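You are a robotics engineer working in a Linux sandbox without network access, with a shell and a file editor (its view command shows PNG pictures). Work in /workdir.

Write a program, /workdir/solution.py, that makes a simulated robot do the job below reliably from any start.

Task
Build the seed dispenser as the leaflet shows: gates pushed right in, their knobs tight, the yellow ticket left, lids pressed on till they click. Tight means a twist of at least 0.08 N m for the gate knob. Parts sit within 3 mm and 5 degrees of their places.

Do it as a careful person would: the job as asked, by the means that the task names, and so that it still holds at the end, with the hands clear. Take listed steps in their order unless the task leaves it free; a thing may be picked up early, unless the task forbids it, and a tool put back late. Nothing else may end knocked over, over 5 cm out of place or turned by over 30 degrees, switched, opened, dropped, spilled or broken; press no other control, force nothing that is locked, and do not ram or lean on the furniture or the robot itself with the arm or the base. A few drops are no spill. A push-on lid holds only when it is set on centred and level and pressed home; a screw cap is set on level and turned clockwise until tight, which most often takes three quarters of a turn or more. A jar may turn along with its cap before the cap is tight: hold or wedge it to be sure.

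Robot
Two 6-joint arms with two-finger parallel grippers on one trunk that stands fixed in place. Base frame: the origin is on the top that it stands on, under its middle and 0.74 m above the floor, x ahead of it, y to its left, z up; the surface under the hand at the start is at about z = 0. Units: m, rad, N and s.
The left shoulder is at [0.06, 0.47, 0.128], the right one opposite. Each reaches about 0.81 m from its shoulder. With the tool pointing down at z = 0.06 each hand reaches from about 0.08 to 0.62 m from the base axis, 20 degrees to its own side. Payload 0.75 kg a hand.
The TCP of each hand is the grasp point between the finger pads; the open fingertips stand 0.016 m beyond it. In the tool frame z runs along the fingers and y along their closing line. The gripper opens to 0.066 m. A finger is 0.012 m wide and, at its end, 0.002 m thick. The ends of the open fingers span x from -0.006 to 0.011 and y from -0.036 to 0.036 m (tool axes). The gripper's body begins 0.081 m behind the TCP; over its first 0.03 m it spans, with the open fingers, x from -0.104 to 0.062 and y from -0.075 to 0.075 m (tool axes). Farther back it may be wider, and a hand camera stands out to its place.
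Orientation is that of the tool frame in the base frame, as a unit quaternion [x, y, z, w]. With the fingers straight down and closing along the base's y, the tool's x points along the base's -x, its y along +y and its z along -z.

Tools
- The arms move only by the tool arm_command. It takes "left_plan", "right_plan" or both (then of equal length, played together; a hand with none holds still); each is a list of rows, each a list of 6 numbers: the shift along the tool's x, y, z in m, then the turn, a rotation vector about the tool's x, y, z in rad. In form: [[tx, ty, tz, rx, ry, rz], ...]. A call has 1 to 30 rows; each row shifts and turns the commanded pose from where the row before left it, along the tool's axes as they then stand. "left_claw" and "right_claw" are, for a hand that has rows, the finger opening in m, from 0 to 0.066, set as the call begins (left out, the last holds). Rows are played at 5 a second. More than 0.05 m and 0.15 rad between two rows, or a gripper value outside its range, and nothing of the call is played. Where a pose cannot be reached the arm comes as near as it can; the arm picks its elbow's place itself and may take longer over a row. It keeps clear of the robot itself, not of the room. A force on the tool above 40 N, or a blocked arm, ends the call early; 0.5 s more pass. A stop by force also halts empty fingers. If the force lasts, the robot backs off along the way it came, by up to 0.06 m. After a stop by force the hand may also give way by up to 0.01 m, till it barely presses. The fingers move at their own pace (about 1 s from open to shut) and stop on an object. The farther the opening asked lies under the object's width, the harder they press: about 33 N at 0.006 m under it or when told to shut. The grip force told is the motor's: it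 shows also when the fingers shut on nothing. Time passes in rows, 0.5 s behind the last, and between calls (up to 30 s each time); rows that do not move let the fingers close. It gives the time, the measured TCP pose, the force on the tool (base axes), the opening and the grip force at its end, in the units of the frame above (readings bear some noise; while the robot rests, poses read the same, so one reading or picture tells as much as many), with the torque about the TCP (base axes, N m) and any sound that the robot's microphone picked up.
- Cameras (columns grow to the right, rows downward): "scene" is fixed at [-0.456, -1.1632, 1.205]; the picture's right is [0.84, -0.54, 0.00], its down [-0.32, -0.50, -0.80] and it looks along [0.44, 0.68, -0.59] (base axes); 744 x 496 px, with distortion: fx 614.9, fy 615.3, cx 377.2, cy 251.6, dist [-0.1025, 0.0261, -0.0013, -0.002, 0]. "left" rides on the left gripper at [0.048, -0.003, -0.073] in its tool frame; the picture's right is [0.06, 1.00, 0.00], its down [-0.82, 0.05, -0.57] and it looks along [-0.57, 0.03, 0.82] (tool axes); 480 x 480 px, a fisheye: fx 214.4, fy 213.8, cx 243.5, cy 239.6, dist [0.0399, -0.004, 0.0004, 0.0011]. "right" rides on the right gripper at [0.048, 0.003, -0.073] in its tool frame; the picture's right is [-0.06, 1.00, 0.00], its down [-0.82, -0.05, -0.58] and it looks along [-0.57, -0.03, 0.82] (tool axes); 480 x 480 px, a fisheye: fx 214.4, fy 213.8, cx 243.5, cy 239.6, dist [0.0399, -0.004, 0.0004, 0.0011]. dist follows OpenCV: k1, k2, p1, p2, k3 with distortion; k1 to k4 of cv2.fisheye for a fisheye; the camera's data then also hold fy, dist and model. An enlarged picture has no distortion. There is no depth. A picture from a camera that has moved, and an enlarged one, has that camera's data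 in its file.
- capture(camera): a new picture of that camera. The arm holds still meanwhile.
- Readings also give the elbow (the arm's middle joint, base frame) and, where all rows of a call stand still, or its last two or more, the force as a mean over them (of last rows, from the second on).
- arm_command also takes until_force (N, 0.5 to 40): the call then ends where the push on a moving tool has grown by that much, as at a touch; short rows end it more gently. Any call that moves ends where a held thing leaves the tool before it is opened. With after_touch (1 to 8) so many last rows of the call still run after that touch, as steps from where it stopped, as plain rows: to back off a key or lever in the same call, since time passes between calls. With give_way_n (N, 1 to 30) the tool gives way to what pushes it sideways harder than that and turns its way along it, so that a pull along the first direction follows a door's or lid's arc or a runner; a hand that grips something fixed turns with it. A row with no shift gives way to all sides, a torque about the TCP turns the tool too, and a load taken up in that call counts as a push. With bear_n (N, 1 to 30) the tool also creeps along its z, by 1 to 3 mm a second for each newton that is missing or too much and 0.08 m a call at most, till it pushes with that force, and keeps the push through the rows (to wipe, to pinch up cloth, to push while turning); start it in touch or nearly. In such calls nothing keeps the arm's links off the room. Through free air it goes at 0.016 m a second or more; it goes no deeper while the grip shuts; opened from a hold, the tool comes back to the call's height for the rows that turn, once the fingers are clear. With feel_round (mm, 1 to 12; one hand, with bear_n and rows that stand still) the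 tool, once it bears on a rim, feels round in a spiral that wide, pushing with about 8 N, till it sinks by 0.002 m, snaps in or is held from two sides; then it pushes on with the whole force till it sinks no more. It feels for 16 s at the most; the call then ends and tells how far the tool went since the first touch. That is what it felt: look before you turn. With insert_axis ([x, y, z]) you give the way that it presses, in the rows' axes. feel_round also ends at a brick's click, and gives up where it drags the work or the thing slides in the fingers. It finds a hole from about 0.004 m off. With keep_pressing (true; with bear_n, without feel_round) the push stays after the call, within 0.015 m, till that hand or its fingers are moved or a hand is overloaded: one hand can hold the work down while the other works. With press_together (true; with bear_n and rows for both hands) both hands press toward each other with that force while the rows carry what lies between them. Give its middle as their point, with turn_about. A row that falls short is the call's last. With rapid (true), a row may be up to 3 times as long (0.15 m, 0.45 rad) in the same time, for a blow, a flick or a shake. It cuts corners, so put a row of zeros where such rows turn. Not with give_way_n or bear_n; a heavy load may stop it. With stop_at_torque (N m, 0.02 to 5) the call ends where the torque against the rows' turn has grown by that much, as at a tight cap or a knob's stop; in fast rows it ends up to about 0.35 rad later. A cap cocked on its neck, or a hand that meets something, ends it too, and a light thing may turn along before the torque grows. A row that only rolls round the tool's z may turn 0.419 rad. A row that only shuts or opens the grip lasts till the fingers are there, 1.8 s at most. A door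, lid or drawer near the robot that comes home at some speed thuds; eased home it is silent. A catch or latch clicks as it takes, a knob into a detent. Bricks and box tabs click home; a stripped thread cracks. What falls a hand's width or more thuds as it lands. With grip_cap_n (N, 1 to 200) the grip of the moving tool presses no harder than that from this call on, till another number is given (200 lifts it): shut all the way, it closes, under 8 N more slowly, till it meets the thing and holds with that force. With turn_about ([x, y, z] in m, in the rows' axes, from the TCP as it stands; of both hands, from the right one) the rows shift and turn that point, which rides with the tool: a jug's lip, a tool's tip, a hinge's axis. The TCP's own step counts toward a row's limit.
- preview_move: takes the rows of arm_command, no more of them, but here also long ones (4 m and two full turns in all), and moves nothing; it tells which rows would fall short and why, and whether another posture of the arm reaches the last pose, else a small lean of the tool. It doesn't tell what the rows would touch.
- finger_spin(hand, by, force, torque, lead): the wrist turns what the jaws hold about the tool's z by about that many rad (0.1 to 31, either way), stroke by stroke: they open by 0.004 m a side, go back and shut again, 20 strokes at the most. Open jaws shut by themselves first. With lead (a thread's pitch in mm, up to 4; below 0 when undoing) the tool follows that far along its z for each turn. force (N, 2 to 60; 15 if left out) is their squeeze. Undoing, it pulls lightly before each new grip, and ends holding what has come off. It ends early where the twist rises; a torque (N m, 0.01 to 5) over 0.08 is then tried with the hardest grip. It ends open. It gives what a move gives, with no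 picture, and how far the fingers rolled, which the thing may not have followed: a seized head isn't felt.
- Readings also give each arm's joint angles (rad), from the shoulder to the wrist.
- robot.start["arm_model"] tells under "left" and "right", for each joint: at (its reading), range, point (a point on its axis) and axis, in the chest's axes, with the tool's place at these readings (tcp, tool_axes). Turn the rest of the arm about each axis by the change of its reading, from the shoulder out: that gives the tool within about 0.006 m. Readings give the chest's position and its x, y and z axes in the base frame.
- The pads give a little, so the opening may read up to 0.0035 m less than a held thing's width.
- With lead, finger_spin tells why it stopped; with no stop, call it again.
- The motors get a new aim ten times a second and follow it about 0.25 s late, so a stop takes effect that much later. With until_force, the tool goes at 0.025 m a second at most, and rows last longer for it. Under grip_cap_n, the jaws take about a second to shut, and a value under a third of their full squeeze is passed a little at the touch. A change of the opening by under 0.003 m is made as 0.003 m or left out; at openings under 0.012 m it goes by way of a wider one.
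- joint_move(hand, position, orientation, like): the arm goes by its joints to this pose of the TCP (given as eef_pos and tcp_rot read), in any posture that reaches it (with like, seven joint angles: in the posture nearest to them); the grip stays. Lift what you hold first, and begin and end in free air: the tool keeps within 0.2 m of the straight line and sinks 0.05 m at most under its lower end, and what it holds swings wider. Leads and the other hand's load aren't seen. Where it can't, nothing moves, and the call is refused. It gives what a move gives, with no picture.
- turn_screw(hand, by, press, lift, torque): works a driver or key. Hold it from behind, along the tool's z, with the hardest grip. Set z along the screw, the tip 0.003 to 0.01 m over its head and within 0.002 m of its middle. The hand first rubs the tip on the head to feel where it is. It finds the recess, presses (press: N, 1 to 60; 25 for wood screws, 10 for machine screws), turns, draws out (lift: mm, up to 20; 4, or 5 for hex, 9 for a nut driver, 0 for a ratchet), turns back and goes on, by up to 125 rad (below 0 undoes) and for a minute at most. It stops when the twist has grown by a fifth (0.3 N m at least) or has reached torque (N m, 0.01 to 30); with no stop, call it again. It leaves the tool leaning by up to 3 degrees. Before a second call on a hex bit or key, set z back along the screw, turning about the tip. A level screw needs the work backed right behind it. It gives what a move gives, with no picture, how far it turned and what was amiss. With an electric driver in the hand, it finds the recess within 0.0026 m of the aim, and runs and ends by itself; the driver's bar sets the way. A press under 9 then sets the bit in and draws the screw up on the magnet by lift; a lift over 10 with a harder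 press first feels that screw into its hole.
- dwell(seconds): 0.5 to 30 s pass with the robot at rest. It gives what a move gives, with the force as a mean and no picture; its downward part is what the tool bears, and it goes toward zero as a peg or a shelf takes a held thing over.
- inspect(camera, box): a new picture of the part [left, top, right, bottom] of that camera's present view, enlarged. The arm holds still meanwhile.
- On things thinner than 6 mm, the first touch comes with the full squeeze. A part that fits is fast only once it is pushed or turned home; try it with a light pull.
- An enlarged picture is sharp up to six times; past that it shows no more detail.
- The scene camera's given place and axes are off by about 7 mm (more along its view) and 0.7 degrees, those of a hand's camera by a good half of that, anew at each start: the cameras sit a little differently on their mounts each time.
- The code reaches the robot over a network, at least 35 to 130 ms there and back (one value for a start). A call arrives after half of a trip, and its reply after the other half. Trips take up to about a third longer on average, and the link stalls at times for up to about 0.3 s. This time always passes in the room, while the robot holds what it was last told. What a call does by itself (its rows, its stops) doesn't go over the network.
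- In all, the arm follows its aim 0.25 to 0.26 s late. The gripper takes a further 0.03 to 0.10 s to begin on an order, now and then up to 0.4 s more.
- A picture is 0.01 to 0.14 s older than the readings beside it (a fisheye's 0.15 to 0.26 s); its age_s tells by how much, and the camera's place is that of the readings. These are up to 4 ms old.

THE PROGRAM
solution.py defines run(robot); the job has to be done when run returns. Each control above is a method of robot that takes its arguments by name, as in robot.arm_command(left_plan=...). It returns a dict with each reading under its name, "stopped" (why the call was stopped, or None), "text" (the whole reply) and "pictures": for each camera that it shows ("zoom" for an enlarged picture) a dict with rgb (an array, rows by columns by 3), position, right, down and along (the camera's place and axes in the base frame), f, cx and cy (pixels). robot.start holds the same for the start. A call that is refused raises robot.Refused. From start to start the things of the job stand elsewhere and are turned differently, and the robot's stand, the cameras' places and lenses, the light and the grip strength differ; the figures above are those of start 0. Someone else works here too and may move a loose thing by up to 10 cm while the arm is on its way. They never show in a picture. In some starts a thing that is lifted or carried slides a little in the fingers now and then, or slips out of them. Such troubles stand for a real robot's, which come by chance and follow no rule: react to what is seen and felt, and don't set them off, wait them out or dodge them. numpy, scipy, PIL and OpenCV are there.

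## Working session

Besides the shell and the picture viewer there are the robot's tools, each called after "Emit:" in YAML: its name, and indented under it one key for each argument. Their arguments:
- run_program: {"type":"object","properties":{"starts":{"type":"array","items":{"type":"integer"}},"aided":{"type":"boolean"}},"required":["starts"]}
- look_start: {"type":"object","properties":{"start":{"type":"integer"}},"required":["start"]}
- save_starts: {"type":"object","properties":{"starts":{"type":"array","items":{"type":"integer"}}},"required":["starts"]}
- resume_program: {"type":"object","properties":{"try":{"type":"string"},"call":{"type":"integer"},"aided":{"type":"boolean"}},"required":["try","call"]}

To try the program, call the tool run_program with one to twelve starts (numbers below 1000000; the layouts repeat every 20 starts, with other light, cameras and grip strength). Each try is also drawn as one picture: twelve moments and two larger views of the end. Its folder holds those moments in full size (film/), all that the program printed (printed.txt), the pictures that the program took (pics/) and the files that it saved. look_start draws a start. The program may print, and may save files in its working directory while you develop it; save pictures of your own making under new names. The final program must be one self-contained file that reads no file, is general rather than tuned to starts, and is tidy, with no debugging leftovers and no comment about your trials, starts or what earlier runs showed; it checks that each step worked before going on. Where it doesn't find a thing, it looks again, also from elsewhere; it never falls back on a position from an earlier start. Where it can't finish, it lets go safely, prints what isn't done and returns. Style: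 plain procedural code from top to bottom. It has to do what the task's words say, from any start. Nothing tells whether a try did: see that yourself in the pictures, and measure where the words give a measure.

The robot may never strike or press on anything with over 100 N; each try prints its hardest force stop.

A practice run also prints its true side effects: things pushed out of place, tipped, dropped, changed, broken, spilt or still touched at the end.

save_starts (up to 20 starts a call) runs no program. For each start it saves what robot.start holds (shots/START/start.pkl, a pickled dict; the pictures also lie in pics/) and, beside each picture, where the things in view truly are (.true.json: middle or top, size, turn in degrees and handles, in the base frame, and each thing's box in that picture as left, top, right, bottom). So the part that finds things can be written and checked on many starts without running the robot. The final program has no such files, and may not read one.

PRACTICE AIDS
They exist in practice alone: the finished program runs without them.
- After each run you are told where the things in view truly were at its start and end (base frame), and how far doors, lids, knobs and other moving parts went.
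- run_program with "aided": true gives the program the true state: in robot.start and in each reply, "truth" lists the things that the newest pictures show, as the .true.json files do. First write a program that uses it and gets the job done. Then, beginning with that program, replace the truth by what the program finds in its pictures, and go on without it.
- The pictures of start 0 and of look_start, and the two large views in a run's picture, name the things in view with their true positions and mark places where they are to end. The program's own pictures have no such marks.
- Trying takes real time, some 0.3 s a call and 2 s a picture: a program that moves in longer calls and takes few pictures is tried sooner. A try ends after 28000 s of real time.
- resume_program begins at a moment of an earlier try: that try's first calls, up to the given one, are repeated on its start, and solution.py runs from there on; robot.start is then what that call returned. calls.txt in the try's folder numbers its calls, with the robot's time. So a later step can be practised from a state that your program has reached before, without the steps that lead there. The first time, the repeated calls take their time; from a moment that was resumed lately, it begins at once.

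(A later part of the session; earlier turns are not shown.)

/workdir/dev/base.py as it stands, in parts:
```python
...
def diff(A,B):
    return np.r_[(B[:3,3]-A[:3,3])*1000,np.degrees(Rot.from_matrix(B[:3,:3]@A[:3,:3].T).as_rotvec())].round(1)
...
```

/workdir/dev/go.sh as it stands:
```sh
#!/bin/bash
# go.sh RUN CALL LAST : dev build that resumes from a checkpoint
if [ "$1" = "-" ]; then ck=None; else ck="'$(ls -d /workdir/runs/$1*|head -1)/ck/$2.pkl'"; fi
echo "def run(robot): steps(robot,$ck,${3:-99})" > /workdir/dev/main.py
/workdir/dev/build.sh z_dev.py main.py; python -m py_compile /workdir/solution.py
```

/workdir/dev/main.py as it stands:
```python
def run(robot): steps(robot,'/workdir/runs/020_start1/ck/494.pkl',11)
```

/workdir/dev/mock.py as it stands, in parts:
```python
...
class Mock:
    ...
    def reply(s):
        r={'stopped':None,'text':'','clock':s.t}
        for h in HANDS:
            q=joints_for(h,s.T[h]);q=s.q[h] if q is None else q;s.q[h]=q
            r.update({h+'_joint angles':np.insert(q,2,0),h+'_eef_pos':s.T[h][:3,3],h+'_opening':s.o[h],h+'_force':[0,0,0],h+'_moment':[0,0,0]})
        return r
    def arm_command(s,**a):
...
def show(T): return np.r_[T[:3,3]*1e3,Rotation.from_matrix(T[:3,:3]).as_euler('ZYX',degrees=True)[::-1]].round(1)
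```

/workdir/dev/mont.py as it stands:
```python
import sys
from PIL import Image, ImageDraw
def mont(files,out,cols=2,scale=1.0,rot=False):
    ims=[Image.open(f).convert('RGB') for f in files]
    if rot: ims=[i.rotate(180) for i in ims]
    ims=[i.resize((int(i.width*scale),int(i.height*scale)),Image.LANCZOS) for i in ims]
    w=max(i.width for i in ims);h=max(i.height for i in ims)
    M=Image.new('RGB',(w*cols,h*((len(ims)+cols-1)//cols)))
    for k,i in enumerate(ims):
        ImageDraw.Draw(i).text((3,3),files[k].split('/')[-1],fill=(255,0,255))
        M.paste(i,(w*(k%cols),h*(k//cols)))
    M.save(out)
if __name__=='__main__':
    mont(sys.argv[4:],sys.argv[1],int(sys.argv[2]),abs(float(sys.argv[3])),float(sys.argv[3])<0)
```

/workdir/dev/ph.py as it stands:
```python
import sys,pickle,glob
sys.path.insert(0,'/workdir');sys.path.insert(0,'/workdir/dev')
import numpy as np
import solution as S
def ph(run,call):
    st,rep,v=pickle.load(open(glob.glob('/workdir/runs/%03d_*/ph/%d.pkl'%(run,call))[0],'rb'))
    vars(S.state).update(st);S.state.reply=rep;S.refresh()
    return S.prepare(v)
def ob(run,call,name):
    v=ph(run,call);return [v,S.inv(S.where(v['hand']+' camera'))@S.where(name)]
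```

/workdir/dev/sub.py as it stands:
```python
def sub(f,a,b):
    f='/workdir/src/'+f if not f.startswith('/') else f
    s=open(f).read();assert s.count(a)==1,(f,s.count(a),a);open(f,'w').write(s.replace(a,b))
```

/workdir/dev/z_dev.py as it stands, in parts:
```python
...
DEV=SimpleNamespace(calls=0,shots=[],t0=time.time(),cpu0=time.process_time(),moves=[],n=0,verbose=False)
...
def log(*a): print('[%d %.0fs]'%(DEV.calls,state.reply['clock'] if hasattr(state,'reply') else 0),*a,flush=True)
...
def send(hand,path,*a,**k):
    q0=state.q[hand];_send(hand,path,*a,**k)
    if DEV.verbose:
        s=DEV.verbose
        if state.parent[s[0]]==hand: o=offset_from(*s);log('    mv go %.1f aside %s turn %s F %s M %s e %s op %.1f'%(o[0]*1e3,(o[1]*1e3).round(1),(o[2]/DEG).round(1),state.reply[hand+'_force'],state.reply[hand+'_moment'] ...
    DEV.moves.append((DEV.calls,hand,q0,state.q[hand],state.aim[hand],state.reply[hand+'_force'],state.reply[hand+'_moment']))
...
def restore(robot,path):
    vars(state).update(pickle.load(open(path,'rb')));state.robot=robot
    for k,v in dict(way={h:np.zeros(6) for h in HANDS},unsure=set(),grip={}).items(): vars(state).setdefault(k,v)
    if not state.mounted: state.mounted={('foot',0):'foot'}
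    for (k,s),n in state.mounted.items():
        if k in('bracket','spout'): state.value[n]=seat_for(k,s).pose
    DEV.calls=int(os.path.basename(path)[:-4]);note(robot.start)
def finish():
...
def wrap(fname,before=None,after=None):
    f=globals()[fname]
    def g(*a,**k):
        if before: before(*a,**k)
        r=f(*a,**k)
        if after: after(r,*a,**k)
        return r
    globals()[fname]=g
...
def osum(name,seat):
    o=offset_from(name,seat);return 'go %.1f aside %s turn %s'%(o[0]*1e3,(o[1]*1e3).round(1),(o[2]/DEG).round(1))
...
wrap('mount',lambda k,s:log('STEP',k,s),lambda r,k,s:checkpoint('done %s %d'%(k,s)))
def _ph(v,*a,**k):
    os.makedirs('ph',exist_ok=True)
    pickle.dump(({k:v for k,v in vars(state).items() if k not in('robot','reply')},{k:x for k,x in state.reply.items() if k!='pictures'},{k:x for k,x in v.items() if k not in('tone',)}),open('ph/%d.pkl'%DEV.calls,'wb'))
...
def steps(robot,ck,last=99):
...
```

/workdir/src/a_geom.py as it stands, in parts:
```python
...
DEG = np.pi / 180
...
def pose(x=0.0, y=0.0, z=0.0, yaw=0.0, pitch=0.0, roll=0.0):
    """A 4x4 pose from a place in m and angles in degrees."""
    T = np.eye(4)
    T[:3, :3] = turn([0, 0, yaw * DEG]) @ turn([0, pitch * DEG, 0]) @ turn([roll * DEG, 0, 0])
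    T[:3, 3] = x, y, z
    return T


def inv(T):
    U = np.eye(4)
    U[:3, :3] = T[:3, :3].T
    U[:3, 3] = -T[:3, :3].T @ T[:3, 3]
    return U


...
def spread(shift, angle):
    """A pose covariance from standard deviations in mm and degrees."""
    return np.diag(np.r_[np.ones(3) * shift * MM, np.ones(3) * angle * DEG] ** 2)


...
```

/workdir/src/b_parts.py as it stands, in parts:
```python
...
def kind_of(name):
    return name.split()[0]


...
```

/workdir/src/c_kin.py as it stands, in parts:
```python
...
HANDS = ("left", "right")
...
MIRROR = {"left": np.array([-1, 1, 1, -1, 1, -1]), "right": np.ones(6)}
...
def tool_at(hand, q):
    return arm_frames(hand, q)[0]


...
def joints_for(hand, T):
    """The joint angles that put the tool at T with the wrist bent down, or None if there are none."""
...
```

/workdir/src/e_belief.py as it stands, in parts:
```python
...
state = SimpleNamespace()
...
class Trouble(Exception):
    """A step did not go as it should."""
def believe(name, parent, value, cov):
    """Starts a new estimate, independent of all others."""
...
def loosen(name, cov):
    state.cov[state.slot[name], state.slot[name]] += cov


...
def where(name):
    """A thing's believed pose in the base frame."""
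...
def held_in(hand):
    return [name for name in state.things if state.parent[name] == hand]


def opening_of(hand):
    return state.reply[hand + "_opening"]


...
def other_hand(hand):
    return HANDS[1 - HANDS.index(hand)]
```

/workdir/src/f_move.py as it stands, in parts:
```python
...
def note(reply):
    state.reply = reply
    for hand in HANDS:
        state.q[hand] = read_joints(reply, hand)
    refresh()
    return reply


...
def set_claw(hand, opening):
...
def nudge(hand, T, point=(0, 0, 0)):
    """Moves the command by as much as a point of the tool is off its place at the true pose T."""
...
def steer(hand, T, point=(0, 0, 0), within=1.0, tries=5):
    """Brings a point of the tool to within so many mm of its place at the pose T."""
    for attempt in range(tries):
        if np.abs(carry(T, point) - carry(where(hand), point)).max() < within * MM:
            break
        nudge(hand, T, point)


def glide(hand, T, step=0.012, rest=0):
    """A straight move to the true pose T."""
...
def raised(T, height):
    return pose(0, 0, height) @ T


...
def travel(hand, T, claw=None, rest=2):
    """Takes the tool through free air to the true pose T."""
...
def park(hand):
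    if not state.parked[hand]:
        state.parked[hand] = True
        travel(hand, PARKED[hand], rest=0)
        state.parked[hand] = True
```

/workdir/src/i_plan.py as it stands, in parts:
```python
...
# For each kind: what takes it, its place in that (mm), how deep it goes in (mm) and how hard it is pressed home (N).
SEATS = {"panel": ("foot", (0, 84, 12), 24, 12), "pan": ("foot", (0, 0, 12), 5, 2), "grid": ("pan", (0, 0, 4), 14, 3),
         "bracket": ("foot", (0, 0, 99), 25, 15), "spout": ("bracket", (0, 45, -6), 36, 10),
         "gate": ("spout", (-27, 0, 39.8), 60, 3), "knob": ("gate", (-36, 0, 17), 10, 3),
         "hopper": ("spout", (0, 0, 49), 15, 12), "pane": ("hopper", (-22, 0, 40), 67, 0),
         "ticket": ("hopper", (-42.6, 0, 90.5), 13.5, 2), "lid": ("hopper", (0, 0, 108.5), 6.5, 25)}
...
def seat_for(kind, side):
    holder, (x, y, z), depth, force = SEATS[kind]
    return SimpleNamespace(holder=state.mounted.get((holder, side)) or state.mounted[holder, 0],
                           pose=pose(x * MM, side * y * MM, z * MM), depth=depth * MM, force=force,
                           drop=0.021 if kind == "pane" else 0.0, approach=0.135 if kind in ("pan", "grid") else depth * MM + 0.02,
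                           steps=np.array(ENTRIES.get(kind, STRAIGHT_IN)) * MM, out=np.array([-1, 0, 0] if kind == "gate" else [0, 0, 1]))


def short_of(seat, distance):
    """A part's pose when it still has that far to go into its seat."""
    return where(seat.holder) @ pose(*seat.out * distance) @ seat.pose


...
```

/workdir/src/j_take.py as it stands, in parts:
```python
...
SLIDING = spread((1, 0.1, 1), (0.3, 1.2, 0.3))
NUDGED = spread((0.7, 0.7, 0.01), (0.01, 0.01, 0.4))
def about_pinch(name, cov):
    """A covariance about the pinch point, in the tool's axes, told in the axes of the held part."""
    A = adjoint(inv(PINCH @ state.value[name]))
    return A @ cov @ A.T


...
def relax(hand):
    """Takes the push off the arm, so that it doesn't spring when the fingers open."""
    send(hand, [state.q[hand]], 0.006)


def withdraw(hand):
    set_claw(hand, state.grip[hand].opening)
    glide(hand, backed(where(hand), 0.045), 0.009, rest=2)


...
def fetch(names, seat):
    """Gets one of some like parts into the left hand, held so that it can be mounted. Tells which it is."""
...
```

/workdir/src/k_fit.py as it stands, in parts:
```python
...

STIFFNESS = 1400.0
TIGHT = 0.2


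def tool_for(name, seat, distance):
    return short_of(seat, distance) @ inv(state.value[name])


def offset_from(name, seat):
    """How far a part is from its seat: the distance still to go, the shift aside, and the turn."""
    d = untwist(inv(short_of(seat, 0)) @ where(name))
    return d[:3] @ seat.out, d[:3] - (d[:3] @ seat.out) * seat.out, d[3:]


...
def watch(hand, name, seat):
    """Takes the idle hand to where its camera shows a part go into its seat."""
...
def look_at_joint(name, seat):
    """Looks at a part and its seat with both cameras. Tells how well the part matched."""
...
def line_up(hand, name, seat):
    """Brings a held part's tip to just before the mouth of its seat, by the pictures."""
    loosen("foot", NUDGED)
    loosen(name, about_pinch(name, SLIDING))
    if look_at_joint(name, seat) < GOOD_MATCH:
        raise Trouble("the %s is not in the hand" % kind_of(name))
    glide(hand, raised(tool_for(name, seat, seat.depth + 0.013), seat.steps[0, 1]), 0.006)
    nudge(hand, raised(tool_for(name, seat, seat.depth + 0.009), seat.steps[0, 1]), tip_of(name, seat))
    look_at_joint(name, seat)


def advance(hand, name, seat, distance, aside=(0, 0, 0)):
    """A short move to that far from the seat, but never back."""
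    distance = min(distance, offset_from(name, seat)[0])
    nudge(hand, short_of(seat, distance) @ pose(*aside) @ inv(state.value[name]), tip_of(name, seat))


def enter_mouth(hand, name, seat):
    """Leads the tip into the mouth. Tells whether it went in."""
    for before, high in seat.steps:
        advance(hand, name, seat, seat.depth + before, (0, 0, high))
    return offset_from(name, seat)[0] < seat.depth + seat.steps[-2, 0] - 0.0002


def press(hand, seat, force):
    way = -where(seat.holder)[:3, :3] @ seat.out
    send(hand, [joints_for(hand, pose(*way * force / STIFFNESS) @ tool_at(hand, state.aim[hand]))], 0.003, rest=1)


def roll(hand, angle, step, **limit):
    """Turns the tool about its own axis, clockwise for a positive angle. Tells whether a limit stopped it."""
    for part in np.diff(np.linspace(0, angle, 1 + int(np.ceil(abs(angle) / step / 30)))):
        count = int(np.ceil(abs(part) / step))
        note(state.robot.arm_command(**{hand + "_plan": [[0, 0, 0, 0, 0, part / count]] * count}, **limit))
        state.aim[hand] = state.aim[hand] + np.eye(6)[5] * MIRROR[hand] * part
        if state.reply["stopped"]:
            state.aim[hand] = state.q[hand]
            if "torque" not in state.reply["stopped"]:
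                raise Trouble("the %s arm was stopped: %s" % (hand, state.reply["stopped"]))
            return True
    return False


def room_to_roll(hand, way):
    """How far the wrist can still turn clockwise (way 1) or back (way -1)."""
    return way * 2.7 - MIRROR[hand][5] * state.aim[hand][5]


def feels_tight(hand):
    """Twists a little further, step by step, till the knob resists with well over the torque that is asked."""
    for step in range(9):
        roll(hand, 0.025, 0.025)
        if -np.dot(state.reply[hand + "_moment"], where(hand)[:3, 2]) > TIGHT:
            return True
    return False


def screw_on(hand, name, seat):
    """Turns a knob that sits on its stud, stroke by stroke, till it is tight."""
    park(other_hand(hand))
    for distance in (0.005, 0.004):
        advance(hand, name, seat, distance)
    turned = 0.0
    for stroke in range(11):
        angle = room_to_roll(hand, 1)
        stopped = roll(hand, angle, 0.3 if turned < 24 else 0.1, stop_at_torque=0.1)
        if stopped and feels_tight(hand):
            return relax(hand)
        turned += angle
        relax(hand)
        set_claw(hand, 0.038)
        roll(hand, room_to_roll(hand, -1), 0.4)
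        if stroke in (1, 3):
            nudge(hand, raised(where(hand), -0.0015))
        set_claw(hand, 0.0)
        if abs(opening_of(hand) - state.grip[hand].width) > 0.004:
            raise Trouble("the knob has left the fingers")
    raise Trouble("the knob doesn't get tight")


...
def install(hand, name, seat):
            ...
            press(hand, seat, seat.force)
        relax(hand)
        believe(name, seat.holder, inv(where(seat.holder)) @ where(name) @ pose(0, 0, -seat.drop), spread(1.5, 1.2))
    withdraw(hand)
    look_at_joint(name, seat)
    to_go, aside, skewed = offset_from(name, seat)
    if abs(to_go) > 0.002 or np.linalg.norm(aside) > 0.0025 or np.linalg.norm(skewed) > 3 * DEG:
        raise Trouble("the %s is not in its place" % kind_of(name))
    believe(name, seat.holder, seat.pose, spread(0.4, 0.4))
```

```bash
cd /workdir; python dev/mont.py /tmp/a.png 2 1.3 runs/020_start1/ov/0050_* runs/023_start1/ov/0002_* runs/020_start1/ov/0052_* runs/023_start1/ov/0004_*; sed -n 28,39p runs/020_start1/printed.txt | cut -c1-200; cat > /tmp/q.py <<'E'
import sys;sys.path.insert(0,'/workdir/dev')
from ph import *
from mock import show
for run in (20,23):
    ph(run,498)
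    for n in ('foot','bracket','spout 1','spout 2','gate 1','gate 2'): print(run,n,S.state.parent[n],show(S.state.value[n]))
E
python /tmp/q.py
```

```text
[411 531s] ENTER gate 1 True go 44.3 aside [ 0. -0.  0.] turn [-0.1 -0.1 -0.3]
[412 534s]     mv go 1.3 aside [ 0.  -1.1  0.4] turn [-0.5 -0.2 -0.2] F [-4.6, 5.4, 1.7] M [-0.02, -0.14, 0.04] e [-0.7  0.9 -0.7  0.3  0.4 -0.4] op 14.9
[413 535s]     mv go -0.3 aside [ 0.  -1.4  0.3] turn [-0.3 -0.1 -0.2] F [-3.8, 5.8, 1.3] M [-0.06, -0.08, -0.02] e [-0.7  0.7 -0.3  0.3  0.  -0.4] op 14.9
[414 536s]     mv go -0.2 aside [ 0.  -1.   0.3] turn [-0.2  0.   0.1] F [-0.6, 1.7, 0.0] M [0.03, -0.05, -0.01] e [ 0.  -0.1  0.1  0.  -0.2 -0.2] op 14.9
[419 540s]   accept #13 l foot m=0.53 n=1044 d [-0.3 -0.4 -0.2  0.1  0.2  0. ] sd [1.  1.1 0.7 0.2 0.2 0.2]
[419 540s]   accept #14 l spout 2 m=0.69 n=474 d [ 0.5 -0.1 -0.3  0.1  0.   0.1] sd [0.4 0.3 0.3 0.2 0.2 0.3]
[419 540s]   accept #15 r foot m=0.62 n=1039 d [-0.1  0.1 -0.   0.   0.   0.1] sd [0.4 0.4 0.2 0.1 0.1 0.1]
[419 540s]   accept #16 r spout 2 m=0.68 n=430 d [ 0.6 -0.2 -0.  -0.1  0.   0. ] sd [0.3 0.3 0.2 0.1 0.1 0.2]
[419 540s]   accept #17 l gate 1 m=0.56 n=181 d [-0.   0.9  0.2  0.9  0.1  0.1] sd [1.5 1.5 1.5 1.2 1.2 1.2]
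[419 540s]   accept #18 r gate 1 m=0.50 n=185 d [ 0.2  0.1  0.1 -0.4  0.2  0.1] sd [0.4 0.3 0.5 0.4 0.4 0.3]
[419 540s]   LOOK gate 1 m=0.56 go -0.2 aside [ 0.  -0.1  0.5] turn [0.3 0.2 0.2]
[419 540s] CHECKPOINT done call 419 real 40 cpu 3
20 foot None [422.8 104.2  -0.1   0.1   0.    2.1]
20 bracket foot [ 0.1  0.  99.   0.  -0.  -0. ]
20 spout 1 bracket [ 0.4 45.2 -5.9  0.1 -0.1 -0. ]
20 spout 2 bracket [  0.2 -44.8  -5.8   0.2  -0.1  -0. ]
20 gate 1 spout 2 [-27.    0.   39.8   0.    0.    0. ]
20 gate 2 spout 1 [-27.    0.   39.8   0.    0.    0. ]
23 foot None [422.8 104.2  -0.1   0.1   0.    2.1]
23 bracket foot [ 0.  0. 99.  0.  0.  0.]
23 spout 1 bracket [ 0. 45. -6.  0.  0.  0.]
23 spout 2 bracket [  0. -45.  -6.   0.   0.   0.]
23 gate 1 spout 2 [-27.    0.   39.8   0.    0.    0. ]
23 gate 2 spout 1 [-27.    0.   39.8   0.    0.    0. ]
```

View /tmp/a.png

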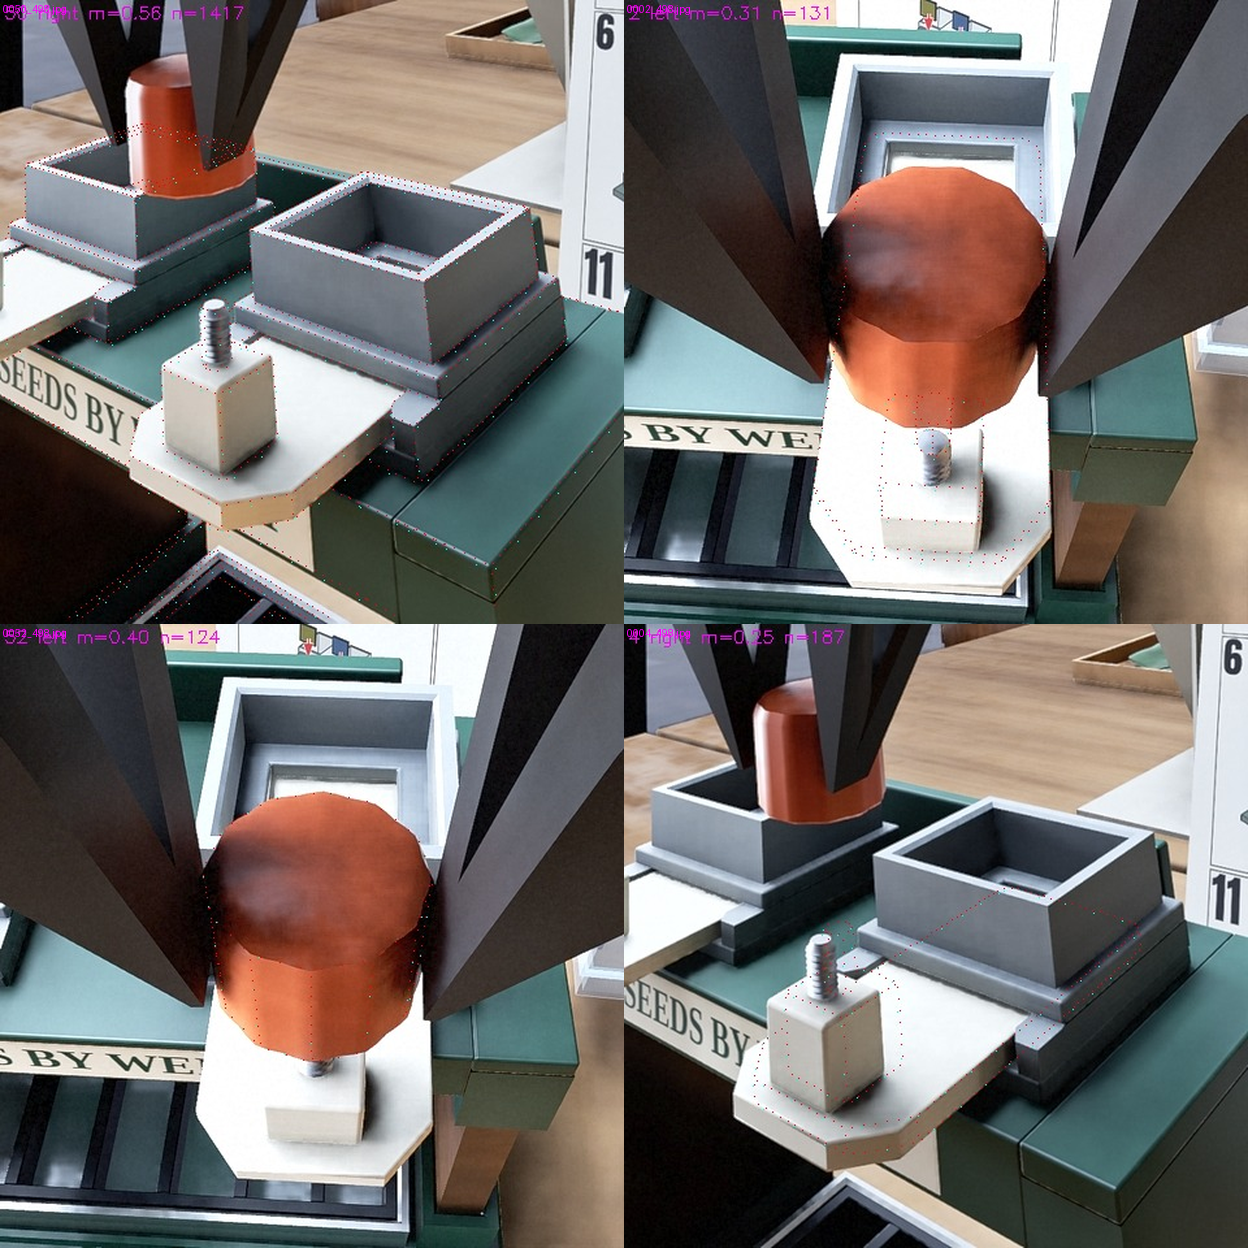

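```bash
cd /workdir; cat > /tmp/e.py <<'E'
import sys;sys.path.insert(0,'/workdir/dev')
from sub import sub
sub('k_fit.py','''    loosen("foot", NUDGED)
    loosen(name, about_pinch(name, SLIDING))
    if look''','''    loosen("foot", NUDGED)
    if seat.holder != "foot":
        loosen(seat.holder, play_of(seat.holder))
    loosen(name, about_pinch(name, SLIDING))
    if look''')
sub('k_fit.py','''def tool_for(name''','''def play_of(name):
    """How far a mounted part may lie from the middle of its seat."""
    return spread((2.5, 0.4, 0.3), (0.3, 0.3, 0.8)) if kind_of(name) == "gate" else spread(0.4, 0.4)


def tool_for(name''')
sub('k_fit.py','''        screw_on(hand, name, seat)
''','''        screw_on(hand, name, seat)
        slot = seat_for("gate", seat.side)
        nudge(hand, short_of(slot, 0) @ inv(where(seat.holder)) @ where(hand))
        press(hand, slot, slot.force)
        relax(hand)
        believe(seat.holder, slot.holder, slot.pose, play_of(seat.holder))
''')
sub('k_fit.py','''    believe(name, seat.holder, seat.pose, spread(0.4, 0.4))''','''    believe(name, seat.holder, seat.pose, play_of(name))''')
sub('i_plan.py','''    return SimpleNamespace(holder=state''','''    return SimpleNamespace(side=side, holder=state''')
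sub('/workdir/dev/z_dev.py','''    DEV.calls=int(''','''    for h in HANDS:
        for n in held_in(h): loosen(n,spread(1.5,1.5))
    DEV.calls=int(''')
E
python /tmp/e.py; dev/go.sh 020 494 11
```

```text
(no output)
```

Emit:
resume_program:
  try: "020_start1"
  call: 494

```text
start 1: the program ran to its end; ended at 786 s after 84 calls; force stops 0; side effects: none; picture: runs/024_start1/film.png
truly, at the start (base frame, m): dispenser foot middle [0.421, 0.105, 0.018], turned -88.0 degrees; bin bracket middle [0.247, 0.308, 0.024], turned -114.0 degrees; spill pan middle [0.415, 0.282, 0.009], turned 0.0 degrees; spill grid middle [0.6, 0.226, 0.007], turned -109.0 degrees; side panel middle [0.451, 0.434, 0.062], turned -67.0 degrees; spout housing middle [0.361, -0.05, 0.032], turned -80.0 degrees; slide gate middle [0.273, 0.138, 0.014], turned -105.0 degrees; seed hopper middle [0.489, -0.049, 0.058], turned -91.0 degrees; hopper pane middle [0.449, -0.253, 0.037], turned -86.0 degrees; chia price ticket middle [0.37, -0.258, 0.029], turned -86.0 degrees; side panel middle [0.469, 0.39, 0.062], turned -67.0 degrees; spout housing middle [0.367, -0.147, 0.032], turned -98.0 degrees; slide gate middle [0.268, 0.064, 0.014], turned -90.0 degrees; seed hopper middle [0.469, -0.141, 0.058], turned -96.0 degrees; hopper pane middle [0.489, -0.25, 0.037], turned -86.0 degrees; flax price ticket middle [0.41, -0.256, 0.029], turned -86.0 degrees
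truly, at the end (base frame, m): dispenser foot middle [0.421, 0.105, 0.018], turned -88.0 degrees; bin bracket middle [0.421, 0.104, 0.123], turned -88.0 degrees; spill pan middle [0.421, 0.104, 0.021], turned 92.0 degrees; spill grid middle [0.422, 0.104, 0.023], turned -88.0 degrees; side panel middle [0.424, 0.021, 0.068], turned -88.0 degrees; spout housing middle [0.415, 0.149, 0.125], turned -88.0 degrees; slide gate middle [0.393, 0.058, 0.147], turned -88.0 degrees; seed hopper middle [0.489, -0.049, 0.058], turned -91.0 degrees; hopper pane middle [0.449, -0.253, 0.037], turned -86.0 degrees; chia price ticket middle [0.37, -0.258, 0.029], turned -86.0 degrees; side panel middle [0.418, 0.189, 0.068], turned -88.0 degrees; spout housing middle [0.418, 0.059, 0.125], turned -88.0 degrees; slide gate middle [0.392, 0.148, 0.147], turned -88.0 degrees; seed hopper middle [0.469, -0.141, 0.058], turned -96.0 degrees; hopper pane middle [0.489, -0.25, 0.037], turned -86.0 degrees; flax price ticket middle [0.41, -0.256, 0.029], turned -86.0 degrees
 [-0.1, -0.06, 0.05] e [-0.2 -0.1 -0.   0.1  0.1 -0.3] op 24.6
[559 763s]     mv go -1.5 aside [-4.3  2.   0. ] turn [ -0.5  -0.8 145. ] F [-0.1, 0.3, -0.5] M [-0.03, -0.01, -0.01] e [-0.  0. -0. -0. -0.  0.] op 24.6
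[560 764s]     mv go -1.5 aside [-5.7  1.9  0. ] turn [ -0.5  -1.2 145. ] F [-2.5, 3.7, -1.7] M [-0.1, -0.05, -0.01] e [-0.3 -0.   0.   0.3 -0.2 -0.2] op 37.6
[561 765s]     mv go -1.4 aside [-5.7  1.9  0. ] turn [ -0.6  -1.2 145. ] F [-2.2, 4.4, -1.4] M [-0.12, -0.03, -0.04] e [-0.3 -0.   0.   0.3 -0.2 -0.2] op 37.6
[563 770s]     mv go -0.7 aside [-4.2  1.7  0. ] turn [ 0.6 -1.4 93.5] F [-4.0, 6.3, -0.6] M [-0.11, -0.06, -0.04] e [-0.2 -0.1  0.3  0.2 -0.4 -0.2] op 24.9
[564 770s]     mv go -0.7 aside [-4.2  1.7  0. ] turn [ 0.6 -1.4 93.5] F [-4.1, 5.6, 0.2] M [-0.05, -0.04, -0.01] e [-0.2 -0.1  0.4  0.2 -0.5 -0.2] op 24.9
[565 770s]    > arm_command stopped in row 16 (left hand): the torque grew by the amount asked; the commanded pose is now the measured one
[571 779s]     mv go -0.7 aside [-2.6 -1.   0. ] turn [ 1.5 -1.4  2.9] F [2.1, -4.8, 2.0] M [0.03, 0.11, 0.03] e [ 0.   0.  -0.   0.   0.2 -0.5] op 24.9
[572 780s]     mv go 0.4 aside [0.  0.2 0. ] turn [ 1.4 -1.4  2.9] F [-4.9, 5.4, -3.1] M [-0.11, -0.03, -0.01] e [-0.2  0.7 -1.   0.   0.6 -0.6] op 24.9
[573 781s]     mv go 0.8 aside [ 2.3 -0.   0. ] turn [ 1.5 -1.2  3.1] F [-5.5, 5.7, -4.0] M [-0.13, -0.03, 0.0] e [-0.1  0.5 -0.6 -0.1  0.3 -0.9] op 24.9
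[574 782s]     mv go 0.4 aside [ 2.8 -0.6  0. ] turn [ 1.3 -1.3  3.5] F [2.4, -4.0, 2.3] M [0.08, 0.1, -0.02] e [ 0.   0.  -0.1  0.   0.3 -0.3] op 24.9
[578 786s]   accept #13 l foot m=0.55 n=1788 d [ 0.2 -0.3  0.6  0.2  0.2 -0. ] sd [0.7 0.7 0.5 0.2 0.2 0.2]
[578 786s]   accept #14 l gate 1 m=0.69 n=121 d [-2.4 -0.2  0.1 -0.2  0.2  0.2] sd [2.5 0.5 0.4 0.3 0.3 0.8]
[578 786s]   accept #15 l knob 1 m=0.71 n=114 d [-0.1 -0.2  0.7  0.2 -1.6  4.1] sd [1.5 1.5 1.5 1.2 1.2 1.2]
[578 786s]   LOOK knob 1 m=0.71 go 0.7 aside [-0.1 -0.1  0. ] turn [ 0.2 -1.4  3.4]
Traceback (most recent call last):
  File "solution.py", line 1831, in steps
    n=held_in('left')[0];install('left',n,seat_for(kind,side));state.mounted[kind,side]=n;checkpoint('done')
                         ~~~~~~~^^^^^^^^^^^^^^^^^^^^^^^^^^^^^^
  File "solution.py", line 1803, in g
    r=f(*a,**k)
  File "solution.py", line 1718, in install
    raise Trouble("the %s is not in its place" % kind_of(name))
<run_path>.Trouble: the knob is not in its place
[578 786s] END real 187 cpu 3
```

```bash
cd /workdir; cut -c1-170 runs/024_start1/printed.txt | head -58; sed -n 565,572p runs/024_start1/calls.txt | cut -c1-200
```

```text
[494 643s] CHECKPOINT holding knob 1 call 494 real 0 cpu 0
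[495 647s]     mv go 31.8 aside [-2.8  0.8  0. ] turn [ 0.1 -0.   0.1] F [-3.6, 6.2, -2.8] M [0.14, 0.04, 0.04] e [-0.3  0.5 -0.4  0.1 -0.1 -0.3] op 25.0
[498 653s]   accept #1 l foot m=0.50 n=1304 d [-0.4  0.9  0.  -0.1  0.4 -0. ] sd [1.5 1.6 0.9 0.3 0.3 0.5]
[498 653s]   accept #2 l gate 1 m=0.57 n=164 d [-5.1 -0.2  0.3 -0.9  0.4 -0.1] sd [2.6 0.6 0.6 0.5 0.5 0.9]
[498 653s]   accept #3 r foot m=0.56 n=1398 d [-0.2 -0.1  0.6  0.  -0.   0.2] sd [1.8 1.8 1.4 0.3 0.3 0.4]
[498 653s]   accept #4 r gate 1 m=0.54 n=193 d [ 0.2 -0.1  0.3  0.5 -0.3  0.3] sd [0.6 0.4 0.5 0.3 0.4 0.4]
[498 653s]   accept #5 l knob 1 m=0.75 n=114 d [-0.5  0.1  2.7  0.5 -2.3 -1. ] sd [1.8 1.5 1.8 1.6 1.9 1.6]
[498 653s]   accept #6 r knob 1 m=0.79 n=73 d [-0.3 -0.2  0.6  0.3 -0.1 -0.1] sd [0.4 0.4 0.4 0.4 0.4 0.6]
[498 653s]   LOOK knob 1 m=0.79 go 34.1 aside [ 1.5 -1.3  0. ] turn [ 1.2 -2.8 -1. ]
[499 655s]     mv go 23.7 aside [ 0.9 -0.6  0. ] turn [ 0.1 -0.   0.1] F [5.8, -8.5, 3.0] M [0.11, 0.07, 0.01] e [-0.3 -1.5  0.6  0.2 -0.4 -0.3] op 25.0
[500 656s]     mv go 19.1 aside [-0.   0.3  0. ] turn [0.2 0.1 0.3] F [6.1, -7.8, 3.8] M [0.13, 0.04, -0.01] e [-0.2 -1.5  0.7  0.1 -0.6 -0.4] op 25.0
[502 656s]   accept #7 l foot m=0.58 n=1383 d [-0.7  0.6 -0.3  0.   0.1  0. ] sd [0.4 0.4 0.3 0.1 0.1 0.2]
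[502 656s]   accept #8 l gate 1 m=0.58 n=105 d [-0.   0.3 -0.2 -0.1 -0.2  0. ] sd [0.3 0.3 0.3 0.2 0.2 0.3]
[502 656s]   accept #9 r foot m=0.55 n=1264 d [ 0.1 -0.5 -0.1 -0.1 -0.   0.1] sd [0.4 0.4 0.3 0.1 0.1 0.2]
[502 656s]   accept #10 r gate 1 m=0.55 n=193 d [ 0.1 -0.   0.1  0.2 -0.2  0.1] sd [0.3 0.3 0.3 0.2 0.2 0.2]
[502 656s]   accept #11 l knob 1 m=0.76 n=114 d [ 0.  -0.1  0.  -0.1  0.   0. ] sd [0.2 0.2 0.2 0.2 0.3 0.6]
[502 656s]   accept #12 r knob 1 m=0.70 n=73 d [ 0.  -0.  -0.1 -0.1  0.1 -0.1] sd [0.3 0.3 0.2 0.2 0.2 0.4]
[502 656s]   LOOK knob 1 m=0.76 go 19.4 aside [ 0.3 -0.1  0. ] turn [-0.   0.2  0.1]
[503 657s]     mv go 16.2 aside [ 0.2 -0.5  0. ] turn [-0.1  0.2  0.1] F [6.2, -7.3, 1.6] M [0.14, 0.05, -0.01] e [-0.2 -1.5  0.8  0.1 -0.5 -0.4] op 25.0
[504 658s]     mv go 13.3 aside [-0.3  0.4  0. ] turn [-0.1  0.2  0.1] F [5.5, -8.9, 2.0] M [0.11, 0.03, -0.03] e [-0.2 -1.4  0.4  0.1 -0.3 -0.6] op 25.0
[505 659s]     mv go 12.2 aside [0.1 0.4 0. ] turn [-0.1  0.1 -0.1] F [0.7, -0.6, 0.6] M [0.11, -0.01, 0.03] e [-0.2  0.2  0.2  0.1 -0.2 -0.3] op 25.0
[506 660s]     mv go 10.6 aside [ 0.4 -0.2  0. ] turn [-0.3  0.  -0.1] F [1.1, -2.5, 2.3] M [0.11, 0.04, 0.0] e [-0.2  0.2  0.2  0.1 -0.1 -0.1] op 25.0
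[507 660s]     mv go 8.7 aside [ 0.1 -0.   0. ] turn [-0.2  0.1 -0.1] F [4.8, -7.1, 1.8] M [0.06, 0.07, -0.01] e [-0.2 -1.2  0.6 -0.1 -0.4 -0.1] op 25.0
[508 661s]     mv go 7.8 aside [0.2 0.2 0. ] turn [-0.3 -0.1 -0.1] F [6.8, -7.9, 3.9] M [0.11, 0.06, 0.0] e [-0.2 -0.9  0.3  0.1 -0.1 -0.1] op 25.0
[508 661s] ENTER knob 1 True go 7.8 aside [0.2 0.2 0. ] turn [-0.3 -0.1 -0.1]
[510 667s]     mv go 7.7 aside [ 0.1 -0.2  0. ] turn [-0.5 -0.2  0.3] F [0.9, -2.3, 4.1] M [0.25, 0.03, 0.01] e [-0.2  0.2  0.3  0.  -0.2 -0.5] op 25.0
[511 668s]     mv go 7.5 aside [ 0.2 -0.3  0. ] turn [-0.4 -0.4  0.2] F [1.0, -1.3, 6.2] M [0.22, -0.01, 0.02] e [-0.3  0.3  0.8  0.2 -0.5 -0.7] op 25.0
[513 672s]     mv go 4.9 aside [-1.7  3.2  0. ] turn [ -0.3   1.1 146.2] F [-1.2, 1.5, 0.2] M [-0.01, -0.04, -0.02] e [-0.1  0.   0.   0.3 -0.2 -0.3] op 25.0
[514 673s]     mv go 5.1 aside [-1.8  3.2  0. ] turn [ -0.3   1.1 146.2] F [-3.7, 4.4, -2.0] M [-0.09, -0.07, -0.01] e [-0.1  0.   0.   0.3 -0.2 -0.3] op 37.9
[515 674s]     mv go 5.2 aside [-1.8  3.1  0. ] turn [ -0.3   1.1 146.2] F [-3.4, 5.1, -1.0] M [-0.07, -0.09, 0.0] e [-0.1  0.   0.1  0.3 -0.2 -0.3] op 37.9
[517 678s]     mv go 4.0 aside [-1.9  1.7  0. ] turn [-0.1  0.5 94.3] F [-3.2, 3.6, 0.1] M [-0.06, -0.1, -0.01] e [-0.3 -0.  -0.2  0.2  0.1 -0.2] op 24.8
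[518 679s]     mv go 4.1 aside [-1.9  1.7  0. ] turn [-0.2  0.5 94.3] F [-2.7, 3.2, 0.4] M [-0.11, -0.14, -0.01] e [-0.3 -0.  -0.2  0.2  0.1 -0.2] op 24.8
[520 684s]     mv go 4.4 aside [-3.1  3.3  0. ] turn [ -0.1   0.7 145.4] F [-3.5, 4.8, -0.5] M [-0.07, 0.03, 0.01] e [-0.1 -0.   0.1  0.1 -0.3  0.1] op 24.8
[521 685s]     mv go 2.8 aside [-2.5  2.3  0. ] turn [ -0.4   0.8 145.8] F [1.8, -3.1, 0.8] M [0.04, 0.01, -0.01] e [-0.1 -0.1 -0.1  0.1  0.2 -0.4] op 37.8
[522 686s]     mv go 2.8 aside [-2.5  2.3  0. ] turn [ -0.4   0.8 145.8] F [1.2, -2.0, 1.1] M [0.05, 0.01, 0.01] e [-0.1 -0.1 -0.1  0.1  0.2 -0.4] op 37.8
[524 690s]     mv go 3.2 aside [-2.3  1.5  0. ] turn [-0.1  0.2 94.1] F [-0.6, -0.1, 0.2] M [-0.02, -0.04, 0.0] e [-0.3 -0.1  0.3  0.1 -0.1 -0.2] op 37.8
[525 691s]     mv go 3.2 aside [-2.3  1.5  0. ] turn [-0.1  0.2 94.1] F [0.4, 0.0, 1.1] M [0.05, -0.04, -0.01] e [-0.3 -0.1  0.3  0.1 -0.1 -0.2] op 24.4
[526 692s]     mv go 3.2 aside [-2.3  1.5  0. ] turn [-0.1  0.2 94.1] F [0.6, -0.5, 1.7] M [0.04, -0.02, 0.0] e [-0.3 -0.1  0.3  0.1 -0.1 -0.2] op 24.4
[528 697s]     mv go 2.2 aside [-2.1  2.5  0. ] turn [ -0.5   0.7 145.6] F [1.7, -0.6, 3.1] M [0.09, -0.04, -0.01] e [0.  0.  0.  0.  0.  0.1] op 24.4
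[529 698s]     mv go 2.1 aside [-2.4  2.5  0. ] turn [ -0.5   0.7 146.1] F [1.1, -0.5, 0.4] M [0.08, 0.01, 0.0] e [-0.   0.  -0.1 -0.   0.  -0.5] op 38.5
[530 699s]     mv go 2.1 aside [-2.4  2.4  0. ] turn [ -0.5   0.7 146.1] F [0.4, -0.3, 0.6] M [0.09, 0.03, 0.01] e [-0.   0.  -0.1 -0.   0.  -0.5] op 38.5
[532 704s]     mv go 2.3 aside [-2.6  1.8  0. ] turn [ 0.  -0.  94.2] F [-1.4, 1.9, 0.7] M [0.02, -0.02, -0.04] e [-0.2 -0.   0.  -0.  -0.2 -0.4] op 24.4
[533 704s]     mv go 2.3 aside [-2.6  1.7  0. ] turn [ 0.  -0.  94.2] F [-1.3, 1.9, -0.5] M [-0.03, -0.03, -0.03] e [-0.2 -0.   0.  -0.  -0.2 -0.4] op 24.4
[535 710s]     mv go 2.6 aside [-4.4  2.   0. ] turn [ -0.3   0.1 145.6] F [-4.4, 6.3, -0.4] M [-0.17, 0.02, -0.05] e [-0.1 -0.1  0.2  0.1 -0.4 -0.5] op 24.4
[536 711s]     mv go 1.7 aside [-4.1  1.   0. ] turn [ -0.7   0.2 145.6] F [2.6, -3.8, 1.8] M [0.1, 0.1, 0.01] e [-0.2 -0.   0.   0.2  0.1 -0.6] op 38.4
[537 712s]     mv go 1.6 aside [-4.2  1.   0. ] turn [ -0.7   0.2 145.6] F [2.0, -4.1, 1.6] M [0.15, 0.08, 0.0] e [-0.2 -0.   0.   0.2  0.1 -0.6] op 38.4
[539 716s]     mv go 0.8 aside [-3.6  0.8  0. ] turn [ 0.1 -0.3 93.8] F [2.0, -2.8, 1.7] M [0.1, 0.03, 0.04] e [-0.2 -0.1  0.3  0.  -0.3 -0.2] op 38.4
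[540 717s]     mv go 0.7 aside [-3.5  0.9  0. ] turn [ 0.1 -0.3 94. ] F [0.3, 0.7, 0.8] M [0.04, -0.02, -0.04] e [-0.2 -0.1  0.3  0.  -0.2 -0.4] op 24.4
[541 718s]     mv go 0.7 aside [-3.5  0.9  0. ] turn [ 0.1 -0.3 94. ] F [-0.4, 0.3, 0.7] M [0.08, -0.07, -0.03] e [-0.2 -0.1  0.3  0.  -0.2 -0.4] op 24.4
[543 723s]     mv go 0.1 aside [-3.4  1.3  0. ] turn [ -0.6   0.2 145.8] F [-0.3, 1.5, 0.3] M [-0.04, -0.11, -0.02] e [-0.  -0.   0.   0.   0.  -0.4] op 24.4
[544 724s]     mv go 0.2 aside [-4.5  1.6  0. ] turn [ -0.6  -0.2 145.8] F [-2.6, 3.1, -0.2] M [-0.15, -0.05, -0.03] e [-0.2 -0.  -0.   0.3 -0.2 -0.6] op 38.4
[545 725s]     mv go 0.2 aside [-4.5  1.6  0. ] turn [ -0.6  -0.2 145.8] F [-1.5, 3.1, -2.1] M [-0.12, -0.02, -0.01] e [-0.2 -0.  -0.   0.3 -0.2 -0.6] op 38.4
[547 730s]     mv go 0.8 aside [-2.7  0.3  0. ] turn [-0.2 -0.7 93.9] F [1.6, -3.1, 3.1] M [0.11, -0.04, 0.04] e [-0.3 -0.1  0.2  0.3 -0.1 -0.4] op 24.4
[548 730s]     mv go 0.8 aside [-2.7  0.3  0. ] turn [-0.2 -0.7 93.9] F [1.3, -2.4, 3.3] M [0.07, -0.01, -0.01] e [-0.3 -0.1  0.2  0.3 -0.1 -0.4] op 24.4
[551 743s]     mv go -0.4 aside [-4.1  1.5  0. ] turn [ -0.8  -0.6 145. ] F [-3.1, 5.9, 0.2] M [-0.11, 0.02, -0.02] e [-0.1 -0.   0.   0.3 -0.1 -0.1] op 24.4
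[552 744s]     mv go -0.4 aside [-4.1  1.2  0. ] turn [ -0.7  -0.4 145.4] F [-2.3, 3.6, -1.2] M [-0.06, -0.07, 0.0] e [-0.1 -0.1  0.1  0.2 -0.1 -0.4] op 38.5
[553 745s]     mv go -0.4 aside [-4.1  1.2  0. ] turn [ -0.7  -0.4 145.4] F [-1.3, 3.8, -1.1] M [-0.06, -0.01, -0.04] e [-0.1 -0.1  0.1  0.2 -0.1 -0.4] op 38.5
[555 750s]     mv go -1.1 aside [-3.8  0.1  0. ] turn [ 0.1 -0.9 93.6] F [-2.6, 3.3, -0.1] M [-0.11, -0.13, 0.01] e [-0.2 -0.1 -0.1  0.1  0.1 -0.3] op 24.6
565 774.4 s arm_command
566 775.1 s arm_command
567 775.9 s arm_command
568 776.6 s arm_command
569 777.4 s arm_command
570 778.1 s arm_command
571 779.1 s arm_command
572 779.9 s arm_command
```

```bash
cd /workdir; cat > /tmp/e.py <<'E'
import sys,re;sys.path.insert(0,'/workdir/dev')
from sub import sub
s=open('src/k_fit.py').read()
s=s[:s.index('def press(')]+'''def press(hand, seat, force):
    """Pushes toward a seat till the hand has fallen as far behind its command as that force takes."""
    way = -where(seat.holder)[:3, :3] @ seat.out
    start, sent, heard = where(hand)[:3, 3], 0.0, ""
    for step in range(6):
        missing = force / STIFFNESS - sent + (where(hand)[:3, 3] - start) @ way
        if missing < 0.0008:
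            break
        send(hand, [joints_for(hand, pose(*way * missing) @ tool_at(hand, state.aim[hand]))], 0.003, rest=1)
        sent += missing


def roll(hand, angle, step, **limit):
    """Turns the tool about its own axis, clockwise for a positive angle. Tells whether a limit stopped it."""
    for part in np.diff(np.linspace(0, angle, 1 + int(np.ceil(abs(angle) / step / 30)))):
        count = int(np.ceil(abs(part) / step))
        note(state.robot.arm_command(**{hand + "_plan": [[0, 0, 0, 0, 0, part / count]] * count}, **limit))
        state.aim[hand] = state.aim[hand] + np.eye(6)[5] * MIRROR[hand] * part
        if state.reply["stopped"]:
            state.aim[hand] = state.q[hand]
            if "torque" not in state.reply["stopped"]:
                raise Trouble("the %s arm was stopped: %s" % (hand, state.reply["stopped"]))
            return True
    return False


def room_to_roll(hand, way):
    """How far the wrist can still turn clockwise (way 1) or back (way -1)."""
    return way * 2.7 - MIRROR[hand][5] * state.aim[hand][5]


def feels_tight(hand):
    """Twists a little further, step by step, till the knob resists with well over the torque that is asked."""
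    for step in range(10):
        roll(hand, 0.025, 0.025)
        if -np.dot(state.reply[hand + "_moment"], where(hand)[:3, 2]) > TIGHT:
            return True
    return False


def screw_on(hand, name, seat):
    """Turns a knob that sits on its stud, stroke by stroke, till it is tight."""
    park(other_hand(hand))
    advance(hand, name, seat, THREAD - 0.003)
    turned = 0.0
    for stroke in range(11):
        angle = room_to_roll(hand, 1)
        if roll(hand, angle, 0.3 if turned < 24 else 0.1, stop_at_torque=0.1) and feels_tight(hand):
            return relax(hand)
        turned += angle
        if stroke == 0:
            relax(hand)
        set_claw(hand, 0.038)
        roll(hand, room_to_roll(hand, -1), 0.4)
        centred = where(hand).copy()
        centred[:3, 3] = (short_of(seat, max(0, THREAD - PITCH * turned / (2 * np.pi))) @ state.grip[hand].tool)[:3, 3]
        steer(hand, centred, within=1.5, tries=1)
        set_claw(hand, 0.0)
        if abs(opening_of(hand) - state.grip[hand].width) > 0.004:
            raise Trouble("the knob has left the fingers")
    raise Trouble("the knob doesn't get tight")


def lead_in(hand, name, seat):
    """Carries a held part to its seat and leads its tip in."""
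    travel(hand, raised(tool_for(name, seat, seat.approach), seat.steps[0, 1]))
    if seat.approach > seat.depth + 0.03:
        look_at_joint(name, seat)
        steer(hand, tool_for(name, seat, seat.approach - 0.005), within=2)
        glide(hand, tool_for(name, seat, seat.depth + 0.027), 0.008)
    watch(other_hand(hand), name, seat)
    for attempt in range(4):
        line_up(hand, name, seat)
        if enter_mouth(hand, name, seat):
            return
        relax(hand)
        look_at_joint(name, seat)
        glide(hand, tool_for(name, seat, seat.depth + 0.02), 0.006, rest=2)
    raise Trouble("the %s won't go in" % kind_of(name))


def drive_home(hand, name, seat):
    """Takes a part that has entered its seat the rest of the way, and lets go of it."""
    if kind_of(name) == "knob":
        screw_on(hand, name, seat)
        slot = seat_for("gate", seat.side)
        press(hand, slot, slot.force)
        believe(seat.holder, slot.holder, slot.pose, play_of(seat.holder))
    else:
        glide(hand, tool_for(name, seat, seat.drop), 0.004)
        press(hand, seat, seat.force)
    relax(hand)
    left_at = inv(where(seat.holder)) @ where(name) @ pose(0, 0, -seat.drop)
    believe(name, seat.holder, seat.pose if kind_of(name) == "knob" else left_at, spread(1.5, 1.2))
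    withdraw(hand)
    look_at_joint(name, seat)


def sits_right(name, seat):
    to_go, aside, skewed = offset_from(name, seat)
    if kind_of(name) == "knob":
        return abs(to_go) < 0.002 and sits_right(seat.holder, seat_for("gate", seat.side))
    return abs(to_go) < 0.002 and np.linalg.norm(aside) < 0.0025 and np.linalg.norm(skewed) < 3 * DEG


def install(hand, name, seat):
    lead_in(hand, name, seat)
    drive_home(hand, name, seat)
    if not sits_right(name, seat):
        raise Trouble("the %s is not in its place" % kind_of(name))
    believe(name, seat.holder, seat.pose, play_of(name))


def mount(kind, side):
    seat, hand = seat_for(kind, side), "left"
    names = [name for name in state.things if kind_of(name) == kind and name not in state.mounted.values()]
    name = fetch(["ticket 1" if side > 0 else "ticket 2"] if kind == "ticket" else names, seat)
    install(hand, name, seat)
    state.mounted[kind, side] = name
'''
open('src/k_fit.py','w').write(s)
sub('k_fit.py','STIFFNESS = 1400.0\nTIGHT = 0.2\n','STIFFNESS = 1000.0\nTHREAD, PITCH, TIGHT = 0.007, 0.001, 0.2\n')
sub('k_fit.py','''    start, sent, heard = where(hand)[:3, 3], 0.0, ""''','''    start, sent = where(hand)[:3, 3], 0.0''')
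sub('i_plan.py','''SEATS = {"panel": ("foot", (0, 84, 12), 24, 12), "pan": ("foot", (0, 0, 12), 5, 2), "grid": ("pan", (0, 0, 4), 14, 3),
         "bracket": ("foot", (0, 0, 99), 25, 15), "spout": ("bracket", (0, 45, -6), 36, 10),
         "gate": ("spout", (-27, 0, 39.8), 60, 3), "knob": ("gate", (-36, 0, 17), 10, 3),
         "hopper": ("spout", (0, 0, 49), 15, 12), "pane"''','''SEATS = {"panel": ("foot", (0, 84, 12), 24, 9), "pan": ("foot", (0, 0, 12), 5, 2), "grid": ("pan", (0, 0, 4), 14, 2),
         "bracket": ("foot", (0, 0, 99), 25, 10), "spout": ("bracket", (0, 45, -6), 36, 7),
         "gate": ("spout", (-27, 0, 39.8), 60, 4.5), "knob": ("gate", (-36, 0, 17), 10, 3),
         "hopper": ("spout", (0, 0, 49), 15, 8), "pane"''')
sub('/workdir/dev/z_dev.py',"if state.parent[s[0]]==hand:","if state.parent[s[0]]==hand and not getattr(DEV,'screw',0):")
sub('/workdir/dev/z_dev.py',"def _ph(","""def _scr(*a): DEV.screw=1
def _scr2(*a): DEV.screw=0
wrap('screw_on',_scr,_scr2)
wrap('roll',None,lambda r,h,a,s,**k:log('    roll %.2f'%a,r,osum(*DEV.verbose),'Mz',state.reply[h+'_moment'][2]) if a>0 else 0)
def _ph(""")
E
python /tmp/e.py; dev/go.sh 020 494 13
```

```text
(no output)
```

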